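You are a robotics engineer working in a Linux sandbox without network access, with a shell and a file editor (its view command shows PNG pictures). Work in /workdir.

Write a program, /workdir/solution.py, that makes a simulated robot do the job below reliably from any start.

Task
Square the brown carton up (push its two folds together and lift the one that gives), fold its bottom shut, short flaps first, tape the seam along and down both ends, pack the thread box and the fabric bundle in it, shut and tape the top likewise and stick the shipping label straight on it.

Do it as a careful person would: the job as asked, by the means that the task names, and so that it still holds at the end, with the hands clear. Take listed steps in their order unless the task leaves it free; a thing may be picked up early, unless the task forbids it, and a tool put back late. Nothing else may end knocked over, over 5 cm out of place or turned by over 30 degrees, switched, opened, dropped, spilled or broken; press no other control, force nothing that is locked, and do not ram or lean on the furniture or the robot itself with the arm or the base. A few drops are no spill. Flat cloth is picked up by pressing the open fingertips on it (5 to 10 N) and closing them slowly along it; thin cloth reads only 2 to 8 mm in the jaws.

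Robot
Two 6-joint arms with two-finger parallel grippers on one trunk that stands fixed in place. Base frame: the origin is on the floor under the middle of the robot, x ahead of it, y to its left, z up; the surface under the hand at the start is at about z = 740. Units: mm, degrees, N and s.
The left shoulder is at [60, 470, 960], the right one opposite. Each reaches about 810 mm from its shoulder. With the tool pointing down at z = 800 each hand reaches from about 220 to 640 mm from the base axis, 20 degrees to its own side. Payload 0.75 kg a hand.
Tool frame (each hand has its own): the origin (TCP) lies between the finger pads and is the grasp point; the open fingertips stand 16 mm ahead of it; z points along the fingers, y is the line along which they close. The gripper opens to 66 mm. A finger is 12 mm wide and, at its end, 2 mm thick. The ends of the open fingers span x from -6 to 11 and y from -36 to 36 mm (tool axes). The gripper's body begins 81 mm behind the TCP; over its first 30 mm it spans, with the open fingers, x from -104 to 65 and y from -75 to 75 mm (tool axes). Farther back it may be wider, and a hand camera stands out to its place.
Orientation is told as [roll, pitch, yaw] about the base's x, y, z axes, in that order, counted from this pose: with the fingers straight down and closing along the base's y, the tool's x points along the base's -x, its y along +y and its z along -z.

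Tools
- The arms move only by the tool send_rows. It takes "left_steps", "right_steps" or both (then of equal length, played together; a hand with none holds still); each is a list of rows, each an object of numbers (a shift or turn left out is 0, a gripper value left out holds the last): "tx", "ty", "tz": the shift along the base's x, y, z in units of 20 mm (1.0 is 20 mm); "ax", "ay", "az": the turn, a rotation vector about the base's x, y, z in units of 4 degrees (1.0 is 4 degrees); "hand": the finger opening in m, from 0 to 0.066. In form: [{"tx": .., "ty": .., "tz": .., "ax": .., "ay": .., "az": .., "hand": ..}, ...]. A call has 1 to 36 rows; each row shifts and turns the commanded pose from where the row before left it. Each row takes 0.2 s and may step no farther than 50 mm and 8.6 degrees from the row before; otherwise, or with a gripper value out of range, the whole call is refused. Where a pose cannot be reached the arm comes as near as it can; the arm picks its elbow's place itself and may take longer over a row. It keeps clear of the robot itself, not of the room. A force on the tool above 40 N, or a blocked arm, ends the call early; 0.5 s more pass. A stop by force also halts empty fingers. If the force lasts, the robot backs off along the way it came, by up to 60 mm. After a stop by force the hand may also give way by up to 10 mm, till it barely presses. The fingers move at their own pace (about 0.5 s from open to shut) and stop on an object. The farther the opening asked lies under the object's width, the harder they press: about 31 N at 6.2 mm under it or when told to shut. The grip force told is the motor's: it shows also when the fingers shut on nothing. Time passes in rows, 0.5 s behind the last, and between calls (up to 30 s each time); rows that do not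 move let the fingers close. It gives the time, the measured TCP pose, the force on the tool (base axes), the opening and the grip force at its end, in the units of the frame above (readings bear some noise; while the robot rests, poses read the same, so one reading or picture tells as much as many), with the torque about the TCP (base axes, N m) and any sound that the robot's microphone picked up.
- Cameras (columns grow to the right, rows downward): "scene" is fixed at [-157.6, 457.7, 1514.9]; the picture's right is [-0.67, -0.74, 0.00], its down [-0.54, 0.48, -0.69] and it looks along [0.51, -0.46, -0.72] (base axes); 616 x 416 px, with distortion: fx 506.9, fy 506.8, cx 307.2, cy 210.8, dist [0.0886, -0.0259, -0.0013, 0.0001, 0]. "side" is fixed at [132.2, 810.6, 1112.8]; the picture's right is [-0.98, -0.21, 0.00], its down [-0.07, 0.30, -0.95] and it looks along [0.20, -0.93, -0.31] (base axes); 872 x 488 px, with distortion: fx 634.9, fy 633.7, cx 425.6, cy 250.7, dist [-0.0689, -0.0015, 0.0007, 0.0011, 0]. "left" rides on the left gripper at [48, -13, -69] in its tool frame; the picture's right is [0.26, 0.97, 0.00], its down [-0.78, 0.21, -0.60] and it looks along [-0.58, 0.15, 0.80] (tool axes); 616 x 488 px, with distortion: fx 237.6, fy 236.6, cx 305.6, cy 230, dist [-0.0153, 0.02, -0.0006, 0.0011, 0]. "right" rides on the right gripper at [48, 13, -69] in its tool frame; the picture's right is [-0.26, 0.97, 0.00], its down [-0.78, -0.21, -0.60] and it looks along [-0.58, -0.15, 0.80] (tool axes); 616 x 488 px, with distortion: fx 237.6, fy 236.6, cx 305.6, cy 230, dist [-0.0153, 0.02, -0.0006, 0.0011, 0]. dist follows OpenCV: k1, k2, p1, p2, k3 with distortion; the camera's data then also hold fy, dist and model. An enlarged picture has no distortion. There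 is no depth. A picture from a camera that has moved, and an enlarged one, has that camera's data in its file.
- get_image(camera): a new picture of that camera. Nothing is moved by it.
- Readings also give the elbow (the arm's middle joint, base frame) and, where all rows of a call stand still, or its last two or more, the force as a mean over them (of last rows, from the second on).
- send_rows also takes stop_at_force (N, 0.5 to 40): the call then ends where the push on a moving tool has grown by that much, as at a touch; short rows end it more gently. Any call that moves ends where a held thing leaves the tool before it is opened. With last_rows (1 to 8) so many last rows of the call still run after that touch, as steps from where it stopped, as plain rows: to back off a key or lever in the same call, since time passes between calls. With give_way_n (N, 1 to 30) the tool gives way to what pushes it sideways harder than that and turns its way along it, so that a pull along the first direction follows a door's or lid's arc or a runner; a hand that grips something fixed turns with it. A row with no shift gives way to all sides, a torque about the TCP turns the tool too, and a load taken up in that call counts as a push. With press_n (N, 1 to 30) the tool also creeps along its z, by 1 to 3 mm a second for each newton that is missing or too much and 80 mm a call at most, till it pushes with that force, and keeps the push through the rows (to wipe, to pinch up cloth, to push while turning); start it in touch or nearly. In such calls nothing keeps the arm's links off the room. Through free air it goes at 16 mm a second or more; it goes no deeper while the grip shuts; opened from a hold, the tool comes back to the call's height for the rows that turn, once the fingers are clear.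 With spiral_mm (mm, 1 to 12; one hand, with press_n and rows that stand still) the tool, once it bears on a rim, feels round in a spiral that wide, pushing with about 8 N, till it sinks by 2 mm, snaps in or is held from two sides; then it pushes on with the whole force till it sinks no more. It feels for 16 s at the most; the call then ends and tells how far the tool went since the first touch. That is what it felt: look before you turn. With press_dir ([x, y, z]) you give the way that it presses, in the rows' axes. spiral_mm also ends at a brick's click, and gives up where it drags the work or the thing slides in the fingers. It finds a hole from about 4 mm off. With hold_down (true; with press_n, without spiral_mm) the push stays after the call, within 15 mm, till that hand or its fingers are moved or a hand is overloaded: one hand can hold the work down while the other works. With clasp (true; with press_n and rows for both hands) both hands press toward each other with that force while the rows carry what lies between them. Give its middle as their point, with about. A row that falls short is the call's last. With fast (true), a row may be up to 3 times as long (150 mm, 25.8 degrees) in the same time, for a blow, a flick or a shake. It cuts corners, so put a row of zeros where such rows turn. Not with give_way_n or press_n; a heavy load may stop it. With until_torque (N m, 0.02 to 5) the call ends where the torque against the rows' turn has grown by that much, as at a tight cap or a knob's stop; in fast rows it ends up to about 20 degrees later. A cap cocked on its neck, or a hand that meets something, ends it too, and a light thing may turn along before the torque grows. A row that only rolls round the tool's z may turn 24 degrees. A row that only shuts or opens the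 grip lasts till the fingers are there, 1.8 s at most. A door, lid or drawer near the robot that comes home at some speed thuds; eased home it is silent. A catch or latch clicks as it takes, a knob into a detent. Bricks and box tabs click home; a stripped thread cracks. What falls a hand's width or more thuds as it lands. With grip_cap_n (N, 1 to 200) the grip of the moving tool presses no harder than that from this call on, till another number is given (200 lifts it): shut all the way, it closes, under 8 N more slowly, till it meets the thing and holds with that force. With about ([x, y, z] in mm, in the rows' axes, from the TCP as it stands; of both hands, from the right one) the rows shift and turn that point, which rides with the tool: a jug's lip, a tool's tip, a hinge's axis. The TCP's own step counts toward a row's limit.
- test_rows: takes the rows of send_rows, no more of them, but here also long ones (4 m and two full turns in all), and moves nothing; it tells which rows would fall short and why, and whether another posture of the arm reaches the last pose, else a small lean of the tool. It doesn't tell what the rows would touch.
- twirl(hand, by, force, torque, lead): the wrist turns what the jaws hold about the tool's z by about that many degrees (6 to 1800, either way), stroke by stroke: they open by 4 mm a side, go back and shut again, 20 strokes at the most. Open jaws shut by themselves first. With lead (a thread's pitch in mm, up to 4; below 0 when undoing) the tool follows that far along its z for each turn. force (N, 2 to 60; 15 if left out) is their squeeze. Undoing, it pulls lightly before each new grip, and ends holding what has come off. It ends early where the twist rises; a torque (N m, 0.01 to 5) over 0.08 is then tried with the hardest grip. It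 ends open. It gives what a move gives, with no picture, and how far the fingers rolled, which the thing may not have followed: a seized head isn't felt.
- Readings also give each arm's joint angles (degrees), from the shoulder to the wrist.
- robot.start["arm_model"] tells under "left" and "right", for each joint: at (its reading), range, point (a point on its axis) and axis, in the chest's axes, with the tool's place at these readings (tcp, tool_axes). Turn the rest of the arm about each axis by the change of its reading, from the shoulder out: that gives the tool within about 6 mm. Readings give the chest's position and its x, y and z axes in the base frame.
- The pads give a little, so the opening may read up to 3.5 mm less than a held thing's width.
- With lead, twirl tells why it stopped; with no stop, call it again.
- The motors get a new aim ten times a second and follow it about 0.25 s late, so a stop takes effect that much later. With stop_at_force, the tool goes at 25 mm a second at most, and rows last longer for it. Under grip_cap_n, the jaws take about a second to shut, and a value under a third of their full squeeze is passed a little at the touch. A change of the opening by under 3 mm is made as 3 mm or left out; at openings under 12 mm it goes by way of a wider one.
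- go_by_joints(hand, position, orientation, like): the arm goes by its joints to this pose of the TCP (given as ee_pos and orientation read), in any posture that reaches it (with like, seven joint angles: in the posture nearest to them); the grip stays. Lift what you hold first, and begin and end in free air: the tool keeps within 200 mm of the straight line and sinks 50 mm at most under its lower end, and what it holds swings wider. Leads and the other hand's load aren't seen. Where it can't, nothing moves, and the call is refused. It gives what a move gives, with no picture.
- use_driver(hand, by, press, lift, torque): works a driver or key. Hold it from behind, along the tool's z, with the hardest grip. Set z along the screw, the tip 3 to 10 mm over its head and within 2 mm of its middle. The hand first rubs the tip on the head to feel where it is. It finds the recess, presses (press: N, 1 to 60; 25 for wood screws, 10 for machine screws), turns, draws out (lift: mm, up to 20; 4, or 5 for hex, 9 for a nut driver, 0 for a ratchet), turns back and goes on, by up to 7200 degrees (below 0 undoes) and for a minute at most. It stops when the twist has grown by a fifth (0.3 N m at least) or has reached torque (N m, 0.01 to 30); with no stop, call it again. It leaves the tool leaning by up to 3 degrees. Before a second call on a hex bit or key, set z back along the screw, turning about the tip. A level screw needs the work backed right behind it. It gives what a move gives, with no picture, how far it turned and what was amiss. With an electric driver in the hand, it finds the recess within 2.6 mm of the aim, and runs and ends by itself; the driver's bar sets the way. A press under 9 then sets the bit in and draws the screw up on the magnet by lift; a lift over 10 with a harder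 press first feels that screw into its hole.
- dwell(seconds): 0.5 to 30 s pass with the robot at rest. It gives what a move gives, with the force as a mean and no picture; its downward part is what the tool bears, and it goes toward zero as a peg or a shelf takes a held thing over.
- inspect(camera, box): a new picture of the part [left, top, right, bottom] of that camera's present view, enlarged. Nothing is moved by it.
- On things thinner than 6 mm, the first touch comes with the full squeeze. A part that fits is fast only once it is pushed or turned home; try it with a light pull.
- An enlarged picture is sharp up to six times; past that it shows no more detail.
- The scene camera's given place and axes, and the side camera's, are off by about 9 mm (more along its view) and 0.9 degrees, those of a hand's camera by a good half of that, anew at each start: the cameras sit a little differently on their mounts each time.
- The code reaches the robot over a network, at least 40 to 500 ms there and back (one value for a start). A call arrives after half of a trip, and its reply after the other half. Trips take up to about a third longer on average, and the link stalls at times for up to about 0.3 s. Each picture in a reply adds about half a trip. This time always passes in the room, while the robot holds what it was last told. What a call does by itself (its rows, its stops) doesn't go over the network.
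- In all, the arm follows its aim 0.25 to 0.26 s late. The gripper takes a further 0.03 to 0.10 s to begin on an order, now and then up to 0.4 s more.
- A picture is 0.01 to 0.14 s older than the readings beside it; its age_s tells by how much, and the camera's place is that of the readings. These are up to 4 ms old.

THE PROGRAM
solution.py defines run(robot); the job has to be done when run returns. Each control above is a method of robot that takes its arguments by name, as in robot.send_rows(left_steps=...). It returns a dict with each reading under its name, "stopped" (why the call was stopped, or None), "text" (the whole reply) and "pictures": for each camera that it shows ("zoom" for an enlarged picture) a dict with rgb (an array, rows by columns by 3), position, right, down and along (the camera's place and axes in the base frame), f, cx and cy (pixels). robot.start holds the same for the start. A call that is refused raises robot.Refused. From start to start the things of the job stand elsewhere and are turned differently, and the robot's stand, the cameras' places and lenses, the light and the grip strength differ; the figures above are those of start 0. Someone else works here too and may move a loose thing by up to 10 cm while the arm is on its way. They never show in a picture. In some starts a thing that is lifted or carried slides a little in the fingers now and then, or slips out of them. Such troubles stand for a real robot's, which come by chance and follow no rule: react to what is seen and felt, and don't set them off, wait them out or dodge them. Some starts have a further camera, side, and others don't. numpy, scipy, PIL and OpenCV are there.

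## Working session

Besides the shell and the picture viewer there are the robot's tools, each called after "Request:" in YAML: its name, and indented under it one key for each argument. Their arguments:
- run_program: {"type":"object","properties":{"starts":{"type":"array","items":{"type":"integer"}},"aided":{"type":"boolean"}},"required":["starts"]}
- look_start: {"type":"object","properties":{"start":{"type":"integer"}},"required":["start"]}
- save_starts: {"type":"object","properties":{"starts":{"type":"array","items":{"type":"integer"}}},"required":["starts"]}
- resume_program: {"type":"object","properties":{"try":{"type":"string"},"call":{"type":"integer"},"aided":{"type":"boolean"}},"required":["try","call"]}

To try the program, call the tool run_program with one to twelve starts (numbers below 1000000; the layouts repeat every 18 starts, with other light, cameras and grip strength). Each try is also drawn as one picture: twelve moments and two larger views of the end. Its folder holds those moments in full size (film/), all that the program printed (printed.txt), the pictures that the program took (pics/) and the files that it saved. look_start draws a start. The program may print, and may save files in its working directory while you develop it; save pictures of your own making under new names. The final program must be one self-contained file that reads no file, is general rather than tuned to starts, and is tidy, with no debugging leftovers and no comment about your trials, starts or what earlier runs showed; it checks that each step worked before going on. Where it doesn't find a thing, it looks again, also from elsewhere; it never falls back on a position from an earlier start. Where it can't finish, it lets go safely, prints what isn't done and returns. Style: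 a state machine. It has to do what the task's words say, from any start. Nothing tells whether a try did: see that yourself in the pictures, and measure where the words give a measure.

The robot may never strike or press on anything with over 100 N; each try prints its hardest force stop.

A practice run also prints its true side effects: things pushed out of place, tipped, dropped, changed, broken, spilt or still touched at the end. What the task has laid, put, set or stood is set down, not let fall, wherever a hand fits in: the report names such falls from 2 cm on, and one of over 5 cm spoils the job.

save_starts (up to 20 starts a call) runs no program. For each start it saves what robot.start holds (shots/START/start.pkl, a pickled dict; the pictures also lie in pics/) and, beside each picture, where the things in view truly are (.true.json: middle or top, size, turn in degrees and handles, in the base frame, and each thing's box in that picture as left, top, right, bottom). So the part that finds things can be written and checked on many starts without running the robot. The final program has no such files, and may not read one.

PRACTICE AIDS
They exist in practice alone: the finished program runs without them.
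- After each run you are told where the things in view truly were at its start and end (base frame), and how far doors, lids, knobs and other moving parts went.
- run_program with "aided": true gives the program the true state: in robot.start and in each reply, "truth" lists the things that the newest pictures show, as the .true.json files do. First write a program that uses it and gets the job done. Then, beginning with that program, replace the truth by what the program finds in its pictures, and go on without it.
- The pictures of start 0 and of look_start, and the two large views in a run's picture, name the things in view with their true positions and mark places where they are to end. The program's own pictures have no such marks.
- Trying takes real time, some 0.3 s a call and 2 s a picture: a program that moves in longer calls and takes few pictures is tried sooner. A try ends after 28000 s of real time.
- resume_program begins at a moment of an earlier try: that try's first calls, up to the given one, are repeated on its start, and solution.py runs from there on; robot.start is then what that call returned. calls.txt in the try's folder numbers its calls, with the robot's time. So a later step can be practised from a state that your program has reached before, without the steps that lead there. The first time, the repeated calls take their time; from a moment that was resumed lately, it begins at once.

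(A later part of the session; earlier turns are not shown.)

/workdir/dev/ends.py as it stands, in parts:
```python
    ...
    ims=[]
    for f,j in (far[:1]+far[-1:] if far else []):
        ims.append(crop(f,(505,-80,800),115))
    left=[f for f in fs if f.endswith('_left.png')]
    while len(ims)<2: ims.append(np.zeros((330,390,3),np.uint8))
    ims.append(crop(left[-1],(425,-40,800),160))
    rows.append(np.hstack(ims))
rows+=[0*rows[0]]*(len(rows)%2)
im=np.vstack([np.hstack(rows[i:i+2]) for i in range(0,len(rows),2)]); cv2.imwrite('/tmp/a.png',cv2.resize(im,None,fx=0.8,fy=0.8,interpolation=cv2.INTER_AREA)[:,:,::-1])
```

Request:
run_program:
  starts: [220,221,223,236,237,255]

```text
start 220: the program ran to its end; ended at 858 s after 454 calls; force stops 0; side effects: none; picture: runs/100_start220/film.png
truly, at the start (base frame, mm): brown carton middle [479.0, -21.0, 742.0], turned -91.0 degrees; thread box middle [401.0, 275.0, 762.0], turned -87.0 degrees; brown carton inside top [434.0, -19.0, 818.0], turned -91.0 degrees; fabric bundle middle [572.0, -504.0, 759.0], turned 0.0 degrees; shipping label middle [614.0, 278.0, 815.0], turned -100.0 degrees; brown carton back bottom flap middle [386.0, -168.0, 751.0], turned to 0.0 degrees (shut 90.0, open 0.0); brown carton front bottom flap middle [390.0, -18.0, 742.0], turned to 0.0 degrees (shut 90.0, open 0.0); brown carton left bottom flap middle [395.0, 12.0, 748.0], turned to 0.0 degrees (shut 90.0, open 0.0); brown carton back wall middle [475.0, -170.0, 751.0], turned to 178.0 degrees (shut 90.0, open 0.0); brown carton left wall middle [480.0, 10.0, 748.0], turned to 2.0 degrees (shut 90.0, open 0.0); brown carton back top flap middle [564.0, -173.0, 751.0], turned to 0.0 degrees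 (shut 90.0, open 0.0); brown carton front top flap middle [568.0, -23.0, 742.0], turned to 0.0 degrees (shut 90.0, open 0.0); brown carton left top flap middle [564.0, 7.0, 748.0], turned to 0.0 degrees (shut 90.0, open 0.0); red tape gun middle [452.0, -366.0, 769.0], turned 9.0 degrees
truly, at the end (base frame, mm): brown carton middle [404.0, -114.0, 792.0], turned 164.0 degrees; thread box middle [407.0, -82.0, 769.0], turned -13.0 degrees; brown carton inside top [425.0, -40.0, 748.0], turned 164.0 degrees; fabric bundle middle [433.0, 2.0, 766.0], turned -16.0 degrees; shipping label middle [441.0, -16.0, 845.0], turned -107.0 degrees; brown carton right top flap middle [361.0, -23.0, 839.0], turned to 90.0 degrees (shut 90.0, open 0.0); brown carton front top flap middle [414.0, -77.0, 843.0], turned to 90.2 degrees (shut 90.0, open 0.0); brown carton back top flap middle [440.0, -5.0, 843.0], turned to 90.3 degrees (shut 90.0, open 0.0); brown carton right wall middle [325.0, -11.0, 792.0], turned to 91.7 degrees (shut 90.0, open 0.0); brown carton left top flap middle [494.0, -59.0, 839.0], turned to 90.0 degrees (shut 90.0, open 0.0); brown carton back wall middle [451.0, 32.0, 792.0], turned to 88.3 degrees (shut 90.0, open 0.0); brown carton front bottom flap middle [414.0, -77.0, 742.0], turned to 90.0 degrees (shut 90.0, open 0.0); brown carton left wall middle [530.0, -70.0, 792.0], turned to 91.7 degrees (shut 90.0, open 0.0); brown carton back bottom flap middle [440.0, -5.0, 742.0], turned to 90.0 degrees (shut 90.0, open 0.0); brown carton left bottom flap middle [494.0, -59.0, 745.0], turned to 89.7 degrees (shut 90.0, open 0.0)
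truly, parts that move: brown carton back bottom flap turns from 90 (shut) to 0 (open) degrees: 0 at the start, -47.6 to 90.3 on the way, 90 at the end; brown carton front bottom flap turns from 90 (shut) to 0 (open) degrees: 0 at the start, -71.1 to 90.3 on the way, 90 at the end; brown carton left bottom flap turns from 90 (shut) to 0 (open) degrees: 0 at the start, -18 to 132 on the way, 89.7 at the end; brown carton back wall turns from 90 (shut) to 0 (open) degrees: 178 at the start, 45 to 178 on the way, 88.3 at the end; brown carton left wall turns from 90 (shut) to 0 (open) degrees: 2 at the start, 2 to 135 on the way, 91.7 at the end; brown carton back top flap turns from 90 (shut) to 0 (open) degrees: 0 at the start, -48.7 to 90.3 on the way, 90.3 at the end; brown carton front top flap turns from 90 (shut) to 0 (open) degrees: 0 at the start, -70.4 to 90.3 on the way, 90.2 at the end; brown carton left top flap turns from 90 (shut) to 0 (open) degrees: 0 at the start, 0 to 119.7 on the way, 90 at the end
Done.

start 221: the program ran to its end; ended at 899 s after 486 calls; force stops 0; side effects: none; picture: runs/100_start221/film.png
truly, at the start (base frame, mm): brown carton middle [397.0, 39.0, 742.0], turned -74.0 degrees; thread box middle [403.0, 295.0, 762.0], turned -28.0 degrees; brown carton inside top [354.0, 27.0, 818.0], turned -74.0 degrees; fabric bundle middle [568.0, -511.0, 759.0], turned -1.0 degrees; shipping label middle [677.0, 245.0, 815.0], turned -60.0 degrees; brown carton back bottom flap middle [352.0, -129.0, 751.0], turned to 0.0 degrees (shut 90.0, open 0.0); brown carton right bottom flap middle [363.0, -157.0, 744.0], turned to -0.0 degrees (shut 90.0, open 0.0); brown carton back wall middle [437.0, -106.0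, 751.0], turned to 178.0 degrees (shut 90.0, open 0.0); brown carton right wall middle [445.0, -135.0, 744.0], turned to 2.0 degrees (shut 90.0, open 0.0); brown carton front bottom flap middle [311.0, 15.0, 742.0], turned to 0.0 degrees (shut 90.0, open 0.0); brown carton left bottom flap middle [307.0, 45.0, 748.0], turned to 0.0 degrees (shut 90.0, open 0.0); brown carton back top flap middle [523.0, -82.0, 751.0], turned to 0.0 degrees (shut 90.0, open 0.0); brown carton left wall middle [389.0, 68.0, 748.0], turned to 2.0 degrees (shut 90.0, open 0.0); brown carton right top flap middle [527.0, -112.0, 744.0], turned to -0.0 degrees (shut 90.0, open 0.0); brown carton left top flap middle [470.0, 91.0, 748.0], turned to 0.0 degrees (shut 90.0, open 0.0); red tape gun middle [453.0, -343.0, 769.0], turned 15.0 degrees
truly, at the end (base frame, mm): brown carton middle [394.0, -118.0, 792.0], turned 160.0 degrees; thread box middle [398.0, -85.0, 769.0], turned -19.0 degrees; brown carton inside top [420.0, -46.0, 748.0], turned 160.0 degrees; fabric bundle middle [434.0, -3.0, 766.0], turned -22.0 degrees; shipping label middle [436.0, -23.0, 845.0], turned -110.0 degrees; brown carton front top flap middle [407.0, -82.0, 843.0], turned to 90.1 degrees (shut 90.0, open 0.0); brown carton right top flap middle [358.0, -24.0, 839.0], turned to 90.0 degrees (shut 90.0, open 0.0); brown carton back top flap middle [438.0, -11.0, 843.0], turned to 90.3 degrees (shut 90.0, open 0.0); brown carton right wall middle [322.0, -9.0, 792.0], turned to 91.7 degrees (shut 90.0, open 0.0); brown carton left top flap middle [487.0, -69.0, 839.0], turned to 90.0 degrees (shut 90.0, open 0.0); brown carton back wall middle [451.0, 25.0, 792.0], turned to 88.3 degrees (shut 90.0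, open 0.0); brown carton right bottom flap middle [358.0, -24.0, 745.0], turned to 89.7 degrees (shut 90.0, open 0.0); brown carton front bottom flap middle [407.0, -82.0, 742.0], turned to 90.0 degrees (shut 90.0, open 0.0); brown carton left wall middle [523.0, -83.0, 792.0], turned to 91.7 degrees (shut 90.0, open 0.0); brown carton back bottom flap middle [438.0, -11.0, 742.0], turned to 90.0 degrees (shut 90.0, open 0.0); brown carton left bottom flap middle [487.0, -69.0, 745.0], turned to 89.7 degrees (shut 90.0, open 0.0)
truly, parts that move: brown carton back bottom flap turns from 90 (shut) to 0 (open) degrees: 0 at the start, -47.7 to 90.3 on the way, 90 at the end; brown carton right bottom flap turns from 90 (shut) to 0 (open) degrees: -0 at the start, -17 to 135 on the way, 89.7 at the end; brown carton back wall turns from 90 (shut) to 0 (open) degrees: 178 at the start, 45 to 178 on the way, 88.3 at the end; brown carton right wall turns from 90 (shut) to 0 (open) degrees: 2 at the start, 2 to 135 on the way, 91.7 at the end; brown carton front bottom flap turns from 90 (shut) to 0 (open) degrees: 0 at the start, -70.9 to 90.3 on the way, 90 at the end; brown carton left bottom flap turns from 90 (shut) to 0 (open) degrees: 0 at the start, -19.7 to 132.9 on the way, 89.7 at the end; brown carton back top flap turns from 90 (shut) to 0 (open) degrees: 0 at the start, -48.4 to 90.3 on the way, 90.3 at the end; brown carton left wall turns from 90 (shut) to 0 (open) degrees: 2 at the start, 2 to 135 on the way, 91.7 at the end
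Done.

start 223: the program ran to its end; ended at 1087 s after 469 calls; force stops 0; side effects: none; picture: runs/100_start223/film.png
truly, at the start (base frame, mm): brown carton middle [472.0, 78.0, 742.0], turned -89.0 degrees; thread box middle [398.0, 299.0, 762.0], turned -66.0 degrees; brown carton inside top [427.0, 77.0, 818.0], turned -89.0 degrees; fabric bundle middle [520.0, -457.0, 759.0], turned -173.0 degrees; shipping label middle [639.0, 310.0, 815.0], turned -102.0 degrees; brown carton back bottom flap middle [386.0, -74.0, 751.0], turned to 0.0 degrees (shut 90.0, open 0.0); brown carton right bottom flap middle [390.0, -104.0, 744.0], turned to -0.0 degrees (shut 90.0, open 0.0); brown carton back wall middle [474.0, -72.0, 751.0], turned to 178.0 degrees (shut 90.0, open 0.0); brown carton right wall middle [475.0, -103.0, 744.0], turned to 2.0 degrees (shut 90.0, open 0.0); brown carton left bottom flap middle [386.0, 106.0, 748.0], turned to 0.0 degrees (shut 90.0, open 0.0); brown carton front bottom flap middle [383.0, 76.0, 742.0], turned to 0.0 degrees (shut 90.0, open 0.0); brown carton right top flap middle [560.0, -101.0, 744.0], turned to -0.0 degrees (shut 90.0, open 0.0); brown carton left wall middle [471.0, 108.0, 748.0], turned to 2.0 degrees (shut 90.0, open 0.0); brown carton back top flap middle [563.0, -71.0, 751.0], turned to 0.0 degrees (shut 90.0, open 0.0); brown carton left top flap middle [556.0, 109.0, 748.0], turned to 0.0 degrees (shut 90.0, open 0.0); brown carton front top flap middle [561.0, 79.0, 742.0], turned to 0.0 degrees (shut 90.0, open 0.0)
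truly, at the end (base frame, mm): brown carton middle [416.0, -111.0, 792.0], turned 166.0 degrees; thread box middle [416.0, -81.0, 769.0], turned -13.0 degrees; brown carton inside top [435.0, -37.0, 748.0], turned 166.0 degrees; fabric bundle middle [443.0, 5.0, 766.0], turned 166.0 degrees; shipping label middle [449.0, -16.0, 845.0], turned -105.0 degrees; brown carton right top flap middle [370.0, -21.0, 839.0], turned to 90.0 degrees (shut 90.0, open 0.0); brown carton front top flap middle [425.0, -74.0, 843.0], turned to 90.0 degrees (shut 90.0, open 0.0); brown carton back top flap middle [449.0, 0.0, 843.0], turned to 90.3 degrees (shut 90.0, open 0.0); brown carton right wall middle [334.0, -11.0, 792.0], turned to 91.7 degrees (shut 90.0, open 0.0); brown carton left top flap middle [504.0, -53.0, 839.0], turned to 90.0 degrees (shut 90.0, open 0.0); brown carton back wall middle [458.0, 37.0, 792.0], turned to 88.3 degrees (shut 90.0, open 0.0); brown carton right bottom flap middle [370.0, -21.0, 745.0], turned to 89.7 degrees (shut 90.0, open 0.0); brown carton front bottom flap middle [425.0, -74.0, 742.0], turned to 90.0 degrees (shut 90.0, open 0.0); brown carton left wall middle [541.0, -64.0, 792.0], turned to 91.7 degrees (shut 90.0, open 0.0); brown carton back bottom flap middle [449.0, 0.0, 742.0], turned to 90.1 degrees (shut 90.0, open 0.0)
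truly, parts that move: brown carton back bottom flap turns from 90 (shut) to 0 (open) degrees: 0 at the start, -49.2 to 90.4 on the way, 90.1 at the end; brown carton right bottom flap turns from 90 (shut) to 0 (open) degrees: -0 at the start, -18.1 to 138.2 on the way, 89.7 at the end; brown carton back wall turns from 90 (shut) to 0 (open) degrees: 178 at the start, 45 to 178 on the way, 88.3 at the end; brown carton right wall turns from 90 (shut) to 0 (open) degrees: 2 at the start, 2 to 135 on the way, 91.7 at the end; brown carton left bottom flap turns from 90 (shut) to 0 (open) degrees: 0 at the start, -17.6 to 133.5 on the way, 89.7 at the end; brown carton front bottom flap turns from 90 (shut) to 0 (open) degrees: 0 at the start, -71.4 to 90.3 on the way, 90 at the end; brown carton right top flap turns from 90 (shut) to 0 (open) degrees: -0 at the start, -0 to 120.5 on the way, 90 at the end; brown carton left wall turns from 90 (shut) to 0 (open) degrees: 2 at the start, 2 to 135 on the way, 91.7 at the end
pack: the thread box is no longer where it was
Done.

start 236: the program ran to its end; ended at 987 s after 464 calls; force stops 0; side effects: none; picture: runs/100_start236/film.png
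truly, at the start (base frame, mm): brown carton middle [448.0, 53.0, 742.0], turned -91.0 degrees; thread box middle [337.0, 265.0, 762.0], turned -45.0 degrees; brown carton inside top [404.0, 53.0, 818.0], turned -91.0 degrees; fabric bundle middle [489.0, -447.0, 759.0], turned 2.0 degrees; shipping label middle [485.0, 263.0, 815.0], turned -56.0 degrees; brown carton back bottom flap middle [358.0, -96.0, 751.0], turned to 0.0 degrees (shut 90.0, open 0.0); label feeder middle [507.0, 278.0, 777.0], turned -56.0 degrees; brown carton right bottom flap middle [362.0, -126.0, 744.0], turned to -0.0 degrees (shut 90.0, open 0.0); brown carton left bottom flap middle [364.0, 84.0, 748.0], turned to 0.0 degrees (shut 90.0, open 0.0); brown carton left wall middle [449.0, 83.0, 748.0], turned to 2.0 degrees (shut 90.0, open 0.0); brown carton front bottom flap middle [360.0, 54.0, 742.0], turned to 0.0 degrees (shut 90.0, open 0.0); brown carton back wall middle [447.0, -97.0, 751.0], turned to 178.0 degrees (shut 90.0, open 0.0); brown carton right wall middle [447.0, -127.0, 744.0], turned to 2.0 degrees (shut 90.0, open 0.0); brown carton left top flap middle [534.0, 82.0, 748.0], turned to 0.0 degrees (shut 90.0, open 0.0); brown carton front top flap middle [537.0, 52.0, 742.0], turned to 0.0 degrees (shut 90.0, open 0.0); brown carton back top flap middle [536.0, -98.0, 751.0], turned to 0.0 degrees (shut 90.0, open 0.0)
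truly, at the end (base frame, mm): brown carton middle [398.0, -113.0, 792.0], turned 164.0 degrees; thread box middle [400.0, -81.0, 769.0], turned -13.0 degrees; brown carton inside top [418.0, -39.0, 748.0], turned 164.0 degrees; fabric bundle middle [429.0, 4.0, 766.0], turned -16.0 degrees; shipping label middle [442.0, -28.0, 845.0], turned -111.0 degrees; brown carton right top flap middle [354.0, -22.0, 839.0], turned to 90.0 degrees (shut 90.0, open 0.0); brown carton front top flap middle [408.0, -76.0, 843.0], turned to 90.2 degrees (shut 90.0, open 0.0); brown carton back top flap middle [433.0, -3.0, 843.0], turned to 90.3 degrees (shut 90.0, open 0.0); brown carton right wall middle [318.0, -11.0, 792.0], turned to 91.7 degrees (shut 90.0, open 0.0); brown carton left top flap middle [487.0, -57.0, 839.0], turned to 90.0 degrees (shut 90.0, open 0.0); brown carton back wall middle [444.0, 34.0, 792.0], turned to 88.3 degrees (shut 90.0, open 0.0); brown carton front bottom flap middle [408.0, -76.0, 742.0], turned to 90.0 degrees (shut 90.0, open 0.0); brown carton left wall middle [524.0, -68.0, 792.0], turned to 91.7 degrees (shut 90.0, open 0.0); brown carton back bottom flap middle [433.0, -3.0, 742.0], turned to 90.1 degrees (shut 90.0, open 0.0); brown carton left bottom flap middle [487.0, -57.0, 745.0], turned to 89.7 degrees (shut 90.0, open 0.0)
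truly, parts that move: brown carton back bottom flap turns from 90 (shut) to 0 (open) degrees: 0 at the start, -49.3 to 90.3 on the way, 90.1 at the end; brown carton right bottom flap turns from 90 (shut) to 0 (open) degrees: -0 at the start, -17.2 to 140.1 on the way, 89.7 at the end; brown carton left bottom flap turns from 90 (shut) to 0 (open) degrees: 0 at the start, -15.5 to 135.6 on the way, 89.7 at the end; brown carton left wall turns from 90 (shut) to 0 (open) degrees: 2 at the start, 2 to 135 on the way, 91.7 at the end; brown carton front bottom flap turns from 90 (shut) to 0 (open) degrees: 0 at the start, -71.5 to 90.3 on the way, 90 at the end; brown carton back wall turns from 90 (shut) to 0 (open) degrees: 178 at the start, 45 to 178 on the way, 88.3 at the end; brown carton right wall turns from 90 (shut) to 0 (open) degrees: 2 at the start, 2 to 135 on the way, 91.7 at the end; brown carton left top flap turns from 90 (shut) to 0 (open) degrees: 0 at the start, 0 to 122 on the way, 90 at the end
pack: a thing slipped out of the fingers
lay_label: a thing slipped out of the fingers
Done.

start 237: the program ran to its end; ended at 918 s after 460 calls; force stops 0; side effects: none; picture: runs/100_start237/film.png
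truly, at the start (base frame, mm): brown carton middle [362.0, -12.0, 742.0], turned -86.0 degrees; thread box middle [416.0, 289.0, 762.0], turned -97.0 degrees; brown carton inside top [318.0, -15.0, 818.0], turned -86.0 degrees; fabric bundle middle [650.0, -484.0, 759.0], turned 5.0 degrees; shipping label middle [605.0, 284.0, 815.0], turned -114.0 degrees; brown carton back bottom flap middle [283.0, -167.0, 751.0], turned to 0.0 degrees (shut 90.0, open 0.0); brown carton left wall middle [360.0, 18.0, 748.0], turned to 2.0 degrees (shut 90.0, open 0.0); brown carton back wall middle [372.0, -162.0, 751.0], turned to 178.0 degrees (shut 90.0, open 0.0); brown carton left top flap middle [445.0, 23.0, 748.0], turned to 0.0 degrees (shut 90.0, open 0.0); brown carton right bottom flap middle [289.0, -197.0, 744.0], turned to -0.0 degrees (shut 90.0, open 0.0); brown carton right wall middle [373.0, -192.0, 744.0], turned to 2.0 degrees (shut 90.0, open 0.0); brown carton left bottom flap middle [275.0, 13.0, 748.0], turned to 0.0 degrees (shut 90.0, open 0.0); brown carton front top flap middle [451.0, -6.0, 742.0], turned to 0.0 degrees (shut 90.0, open 0.0); brown carton back top flap middle [460.0, -156.0, 751.0], turned to 0.0 degrees (shut 90.0, open 0.0); brown carton right top flap middle [458.0, -186.0, 744.0], turned to -0.0 degrees (shut 90.0, open 0.0); brown carton front bottom flap middle [273.0, -18.0, 742.0], turned to 0.0 degrees (shut 90.0, open 0.0)
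truly, at the end (base frame, mm): brown carton middle [408.0, -109.0, 792.0], turned 164.0 degrees; thread box middle [411.0, -75.0, 769.0], turned -14.0 degrees; brown carton inside top [429.0, -35.0, 748.0], turned 164.0 degrees; fabric bundle middle [442.0, 9.0, 766.0], turned -16.0 degrees; shipping label middle [443.0, -12.0, 845.0], turned -107.0 degrees; brown carton right top flap middle [364.0, -18.0, 839.0], turned to 90.0 degrees (shut 90.0, open 0.0); brown carton front top flap middle [418.0, -72.0, 843.0], turned to 90.1 degrees (shut 90.0, open 0.0); brown carton back top flap middle [444.0, 1.0, 843.0], turned to 90.3 degrees (shut 90.0, open 0.0); brown carton right wall middle [328.0, -6.0, 792.0], turned to 91.7 degrees (shut 90.0, open 0.0); brown carton left top flap middle [497.0, -53.0, 839.0], turned to 90.0 degrees (shut 90.0, open 0.0); brown carton back wall middle [454.0, 38.0, 792.0], turned to 88.3 degrees (shut 90.0, open 0.0); brown carton right bottom flap middle [364.0, -18.0, 745.0], turned to 89.7 degrees (shut 90.0, open 0.0); brown carton front bottom flap middle [418.0, -72.0, 742.0], turned to 90.0 degrees (shut 90.0, open 0.0); brown carton left wall middle [534.0, -64.0, 792.0], turned to 91.7 degrees (shut 90.0, open 0.0); brown carton back bottom flap middle [444.0, 1.0, 742.0], turned to 90.0 degrees (shut 90.0, open 0.0); brown carton left bottom flap middle [497.0, -53.0, 745.0], turned to 89.7 degrees (shut 90.0, open 0.0)
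truly, parts that move: brown carton back bottom flap turns from 90 (shut) to 0 (open) degrees: 0 at the start, -49.2 to 90.3 on the way, 90 at the end; brown carton left wall turns from 90 (shut) to 0 (open) degrees: 2 at the start, 2 to 135 on the way, 91.7 at the end; brown carton back wall turns from 90 (shut) to 0 (open) degrees: 178 at the start, 45 to 178 on the way, 88.3 at the end; brown carton left top flap turns from 90 (shut) to 0 (open) degrees: 0 at the start, 0 to 118.8 on the way, 90 at the end; brown carton right bottom flap turns from 90 (shut) to 0 (open) degrees: -0 at the start, -17.6 to 133.6 on the way, 89.7 at the end; brown carton right wall turns from 90 (shut) to 0 (open) degrees: 2 at the start, 2 to 135 on the way, 91.7 at the end; brown carton left bottom flap turns from 90 (shut) to 0 (open) degrees: 0 at the start, -18.1 to 132.2 on the way, 89.7 at the end; brown carton front top flap turns from 90 (shut) to 0 (open) degrees: 0 at the start, -71 to 90.3 on the way, 90.1 at the end
Done.

start 255: the program ran to its end; ended at 695 s after 380 calls; force stops 0; side effects: none; picture: runs/100_start255/film.png
truly, at the start (base frame, mm): brown carton middle [362.0, -12.0, 742.0], turned -86.0 degrees; thread box middle [416.0, 289.0, 762.0], turned -97.0 degrees; brown carton inside top [318.0, -15.0, 818.0], turned -86.0 degrees; fabric bundle middle [650.0, -484.0, 759.0], turned 5.0 degrees; shipping label middle [605.0, 284.0, 815.0], turned -114.0 degrees; brown carton left wall middle [360.0, 18.0, 748.0], turned to 2.0 degrees (shut 90.0, open 0.0); brown carton left top flap middle [445.0, 23.0, 748.0], turned to 0.0 degrees (shut 90.0, open 0.0); brown carton left bottom flap middle [275.0, 13.0, 748.0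], turned to 0.0 degrees (shut 90.0, open 0.0); brown carton front top flap middle [451.0, -6.0, 742.0], turned to 0.0 degrees (shut 90.0, open 0.0); brown carton back bottom flap middle [283.0, -167.0, 751.0], turned to 0.0 degrees (shut 90.0, open 0.0); brown carton back wall middle [372.0, -162.0, 751.0], turned to 178.0 degrees (shut 90.0, open 0.0); brown carton front bottom flap middle [273.0, -18.0, 742.0], turned to 0.0 degrees (shut 90.0, open 0.0); brown carton right bottom flap middle [289.0, -197.0, 744.0], turned to -0.0 degrees (shut 90.0, open 0.0); label feeder middle [629.0, 273.0, 777.0], turned -114.0 degrees; brown carton back top flap middle [460.0, -156.0, 751.0], turned to 0.0 degrees (shut 90.0, open 0.0); red tape gun middle [473.0, -332.0, 769.0], turned -14.0 degrees
truly, at the end (base frame, mm): brown carton middle [381.0, -111.0, 792.0], turned 158.0 degrees; thread box middle [396.0, -77.0, 769.0], turned -21.0 degrees; brown carton inside top [410.0, -40.0, 748.0], turned 158.0 degrees; fabric bundle middle [638.0, -508.0, 759.0], turned 7.0 degrees; shipping label middle [605.0, 284.0, 815.0], turned -114.0 degrees; long border strip middle [465.0, -570.0, 750.0], turned -1.0 degrees; short border strip middle [465.0, -630.0, 750.0], turned -1.0 degrees; red tape gun middle [478.0, -335.0, 769.0], turned -16.0 degrees; half-square tile middle [590.0, -700.0, 750.0], turned -85.0 degrees; half-square tile middle [510.0, -700.0, 750.0], turned -93.0 degrees; brown carton right top flap middle [314.0, 0.0, 877.0], turned to 0.7 degrees (shut 90.0, open 0.0); half-square tile middle [430.0, -700.0, 750.0], turned -5.0 degrees; brown carton back top flap middle [450.0, 43.0, 878.0], turned to -22.7 degrees (shut 90.0, open 0.0); plain tile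 middle [590.0, -780.0, 750.0], turned -3.0 degrees; plain tile middle [510.0, -780.0, 750.0], turned 5.0 degrees; plain tile middle [350.0, -700.0, 750.0], turned 0.0 degrees
truly, parts that move: brown carton left wall turns from 90 (shut) to 0 (open) degrees: 2 at the start, 2 to 135 on the way, 92.3 at the end; brown carton left top flap turns from 90 (shut) to 0 (open) degrees: 0 at the start, 0 to 0 on the way, 0 at the end; brown carton left bottom flap turns from 90 (shut) to 0 (open) degrees: 0 at the start, -17.3 to 134.2 on the way, 89.8 at the end; brown carton front top flap turns from 90 (shut) to 0 (open) degrees: 0 at the start, -70.2 to 4.8 on the way, -31.8 at the end; brown carton back bottom flap turns from 90 (shut) to 0 (open) degrees: 0 at the start, -48.9 to 90.3 on the way, 90.1 at the end; brown carton back wall turns from 90 (shut) to 0 (open) degrees: 178 at the start, 45 to 178 on the way, 87.7 at the end; brown carton front bottom flap turns from 90 (shut) to 0 (open) degrees: 0 at the start, -71.7 to 90.3 on the way, 90.2 at the end; brown carton right bottom flap turns from 90 (shut) to 0 (open) degrees: -0 at the start, -17.8 to 139.8 on the way, 89.8 at the end
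pack: the fabric bundle is no longer where it was
pack: the fabric bundle is not to be seen
pack: the fabric bundle is not to be seen
pack: the fabric bundle is not to be seen
pack: the fabric bundle is not to be seen
pack: tried too often
Not done: the fabric bundle is not packed; the top is not shut and taped; the label is not stuck on
```

```bash
cd /workdir; sed -i 's/for f,j in (far\[:1\]+far\[-1:\] if far else \[\])/for f,j in far[-1:]/; s/while len(ims)<2/while len(ims)<1/; s/len(rows)%2)/-len(rows)%3)/; s/rows\[i:i+2\]) for i in range(0,len(rows),2)/rows[i:i+3]) for i in range(0,len(rows),3)/; s/fx=0.8,fy=0.8/fx=0.7,fy=0.7/' dev/ends.py; python3 dev/ends.py '100_*'
```

```text
(no output)
```

View /tmp/a.png

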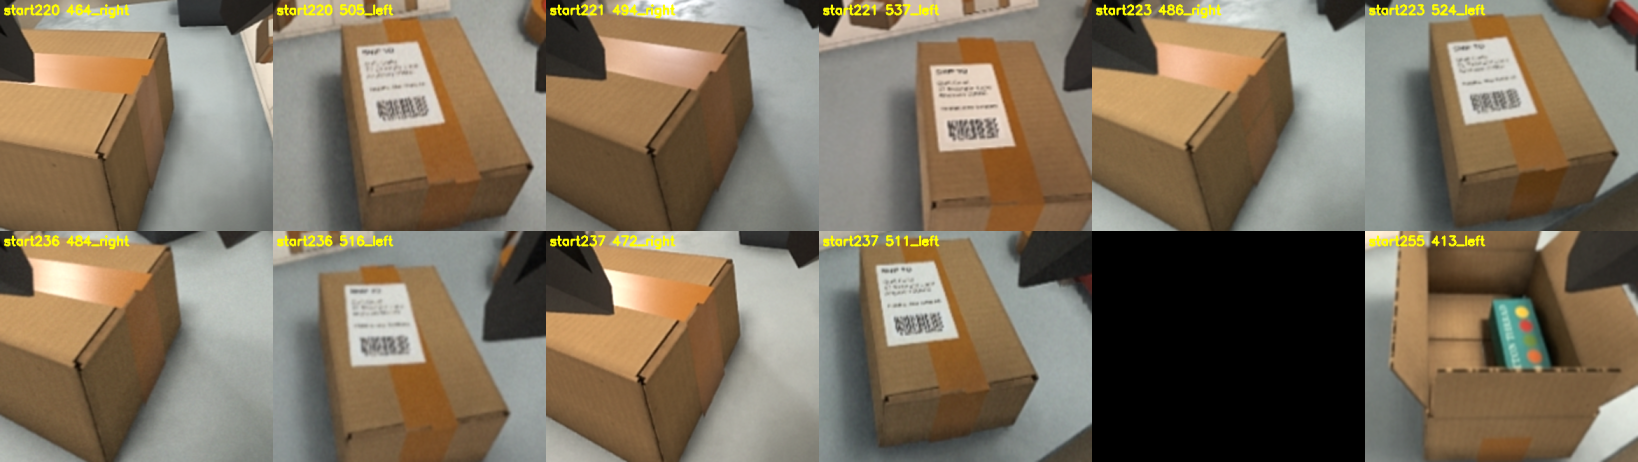

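```bash
cd /workdir; ls runs/100_start255 runs/100_start255/pics | tail -80
```

```text
322_right.json
322_right.png
324_right.json
324_right.png
327_right.json
327_right.png
331_right.json
331_right.png
336_left.json
336_left.png
337_right.json
337_right.png
341_right.json
341_right.png
344_right.json
344_right.png
346_right.json
346_right.png
348_right.json
348_right.png
350_right.json
350_right.png
352_right.json
352_right.png
356_left.json
356_left.png
357_right.json
357_right.png
361_right.json
361_right.png
364_right.json
364_right.png
367_right.json
367_right.png
369_right.json
369_right.png
371_right.json
371_right.png
373_right.json
373_right.png
377_left.json
377_left.png
378_right.json
378_right.png
380_right.json
380_right.png
383_right.json
383_right.png
385_right.json
385_right.png
387_right.json
387_right.png
389_right.json
389_right.png
391_right.json
391_right.png
395_left.json
395_left.png
396_right.json
396_right.png
398_right.json
398_right.png
400_right.json
400_right.png
402_right.json
402_right.png
405_right.json
405_right.png
407_right.json
407_right.png
409_right.json
409_right.png
413_left.json
413_left.png
414_right.json
414_right.png
416_right.json
416_right.png
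419_right.json
419_right.png
```

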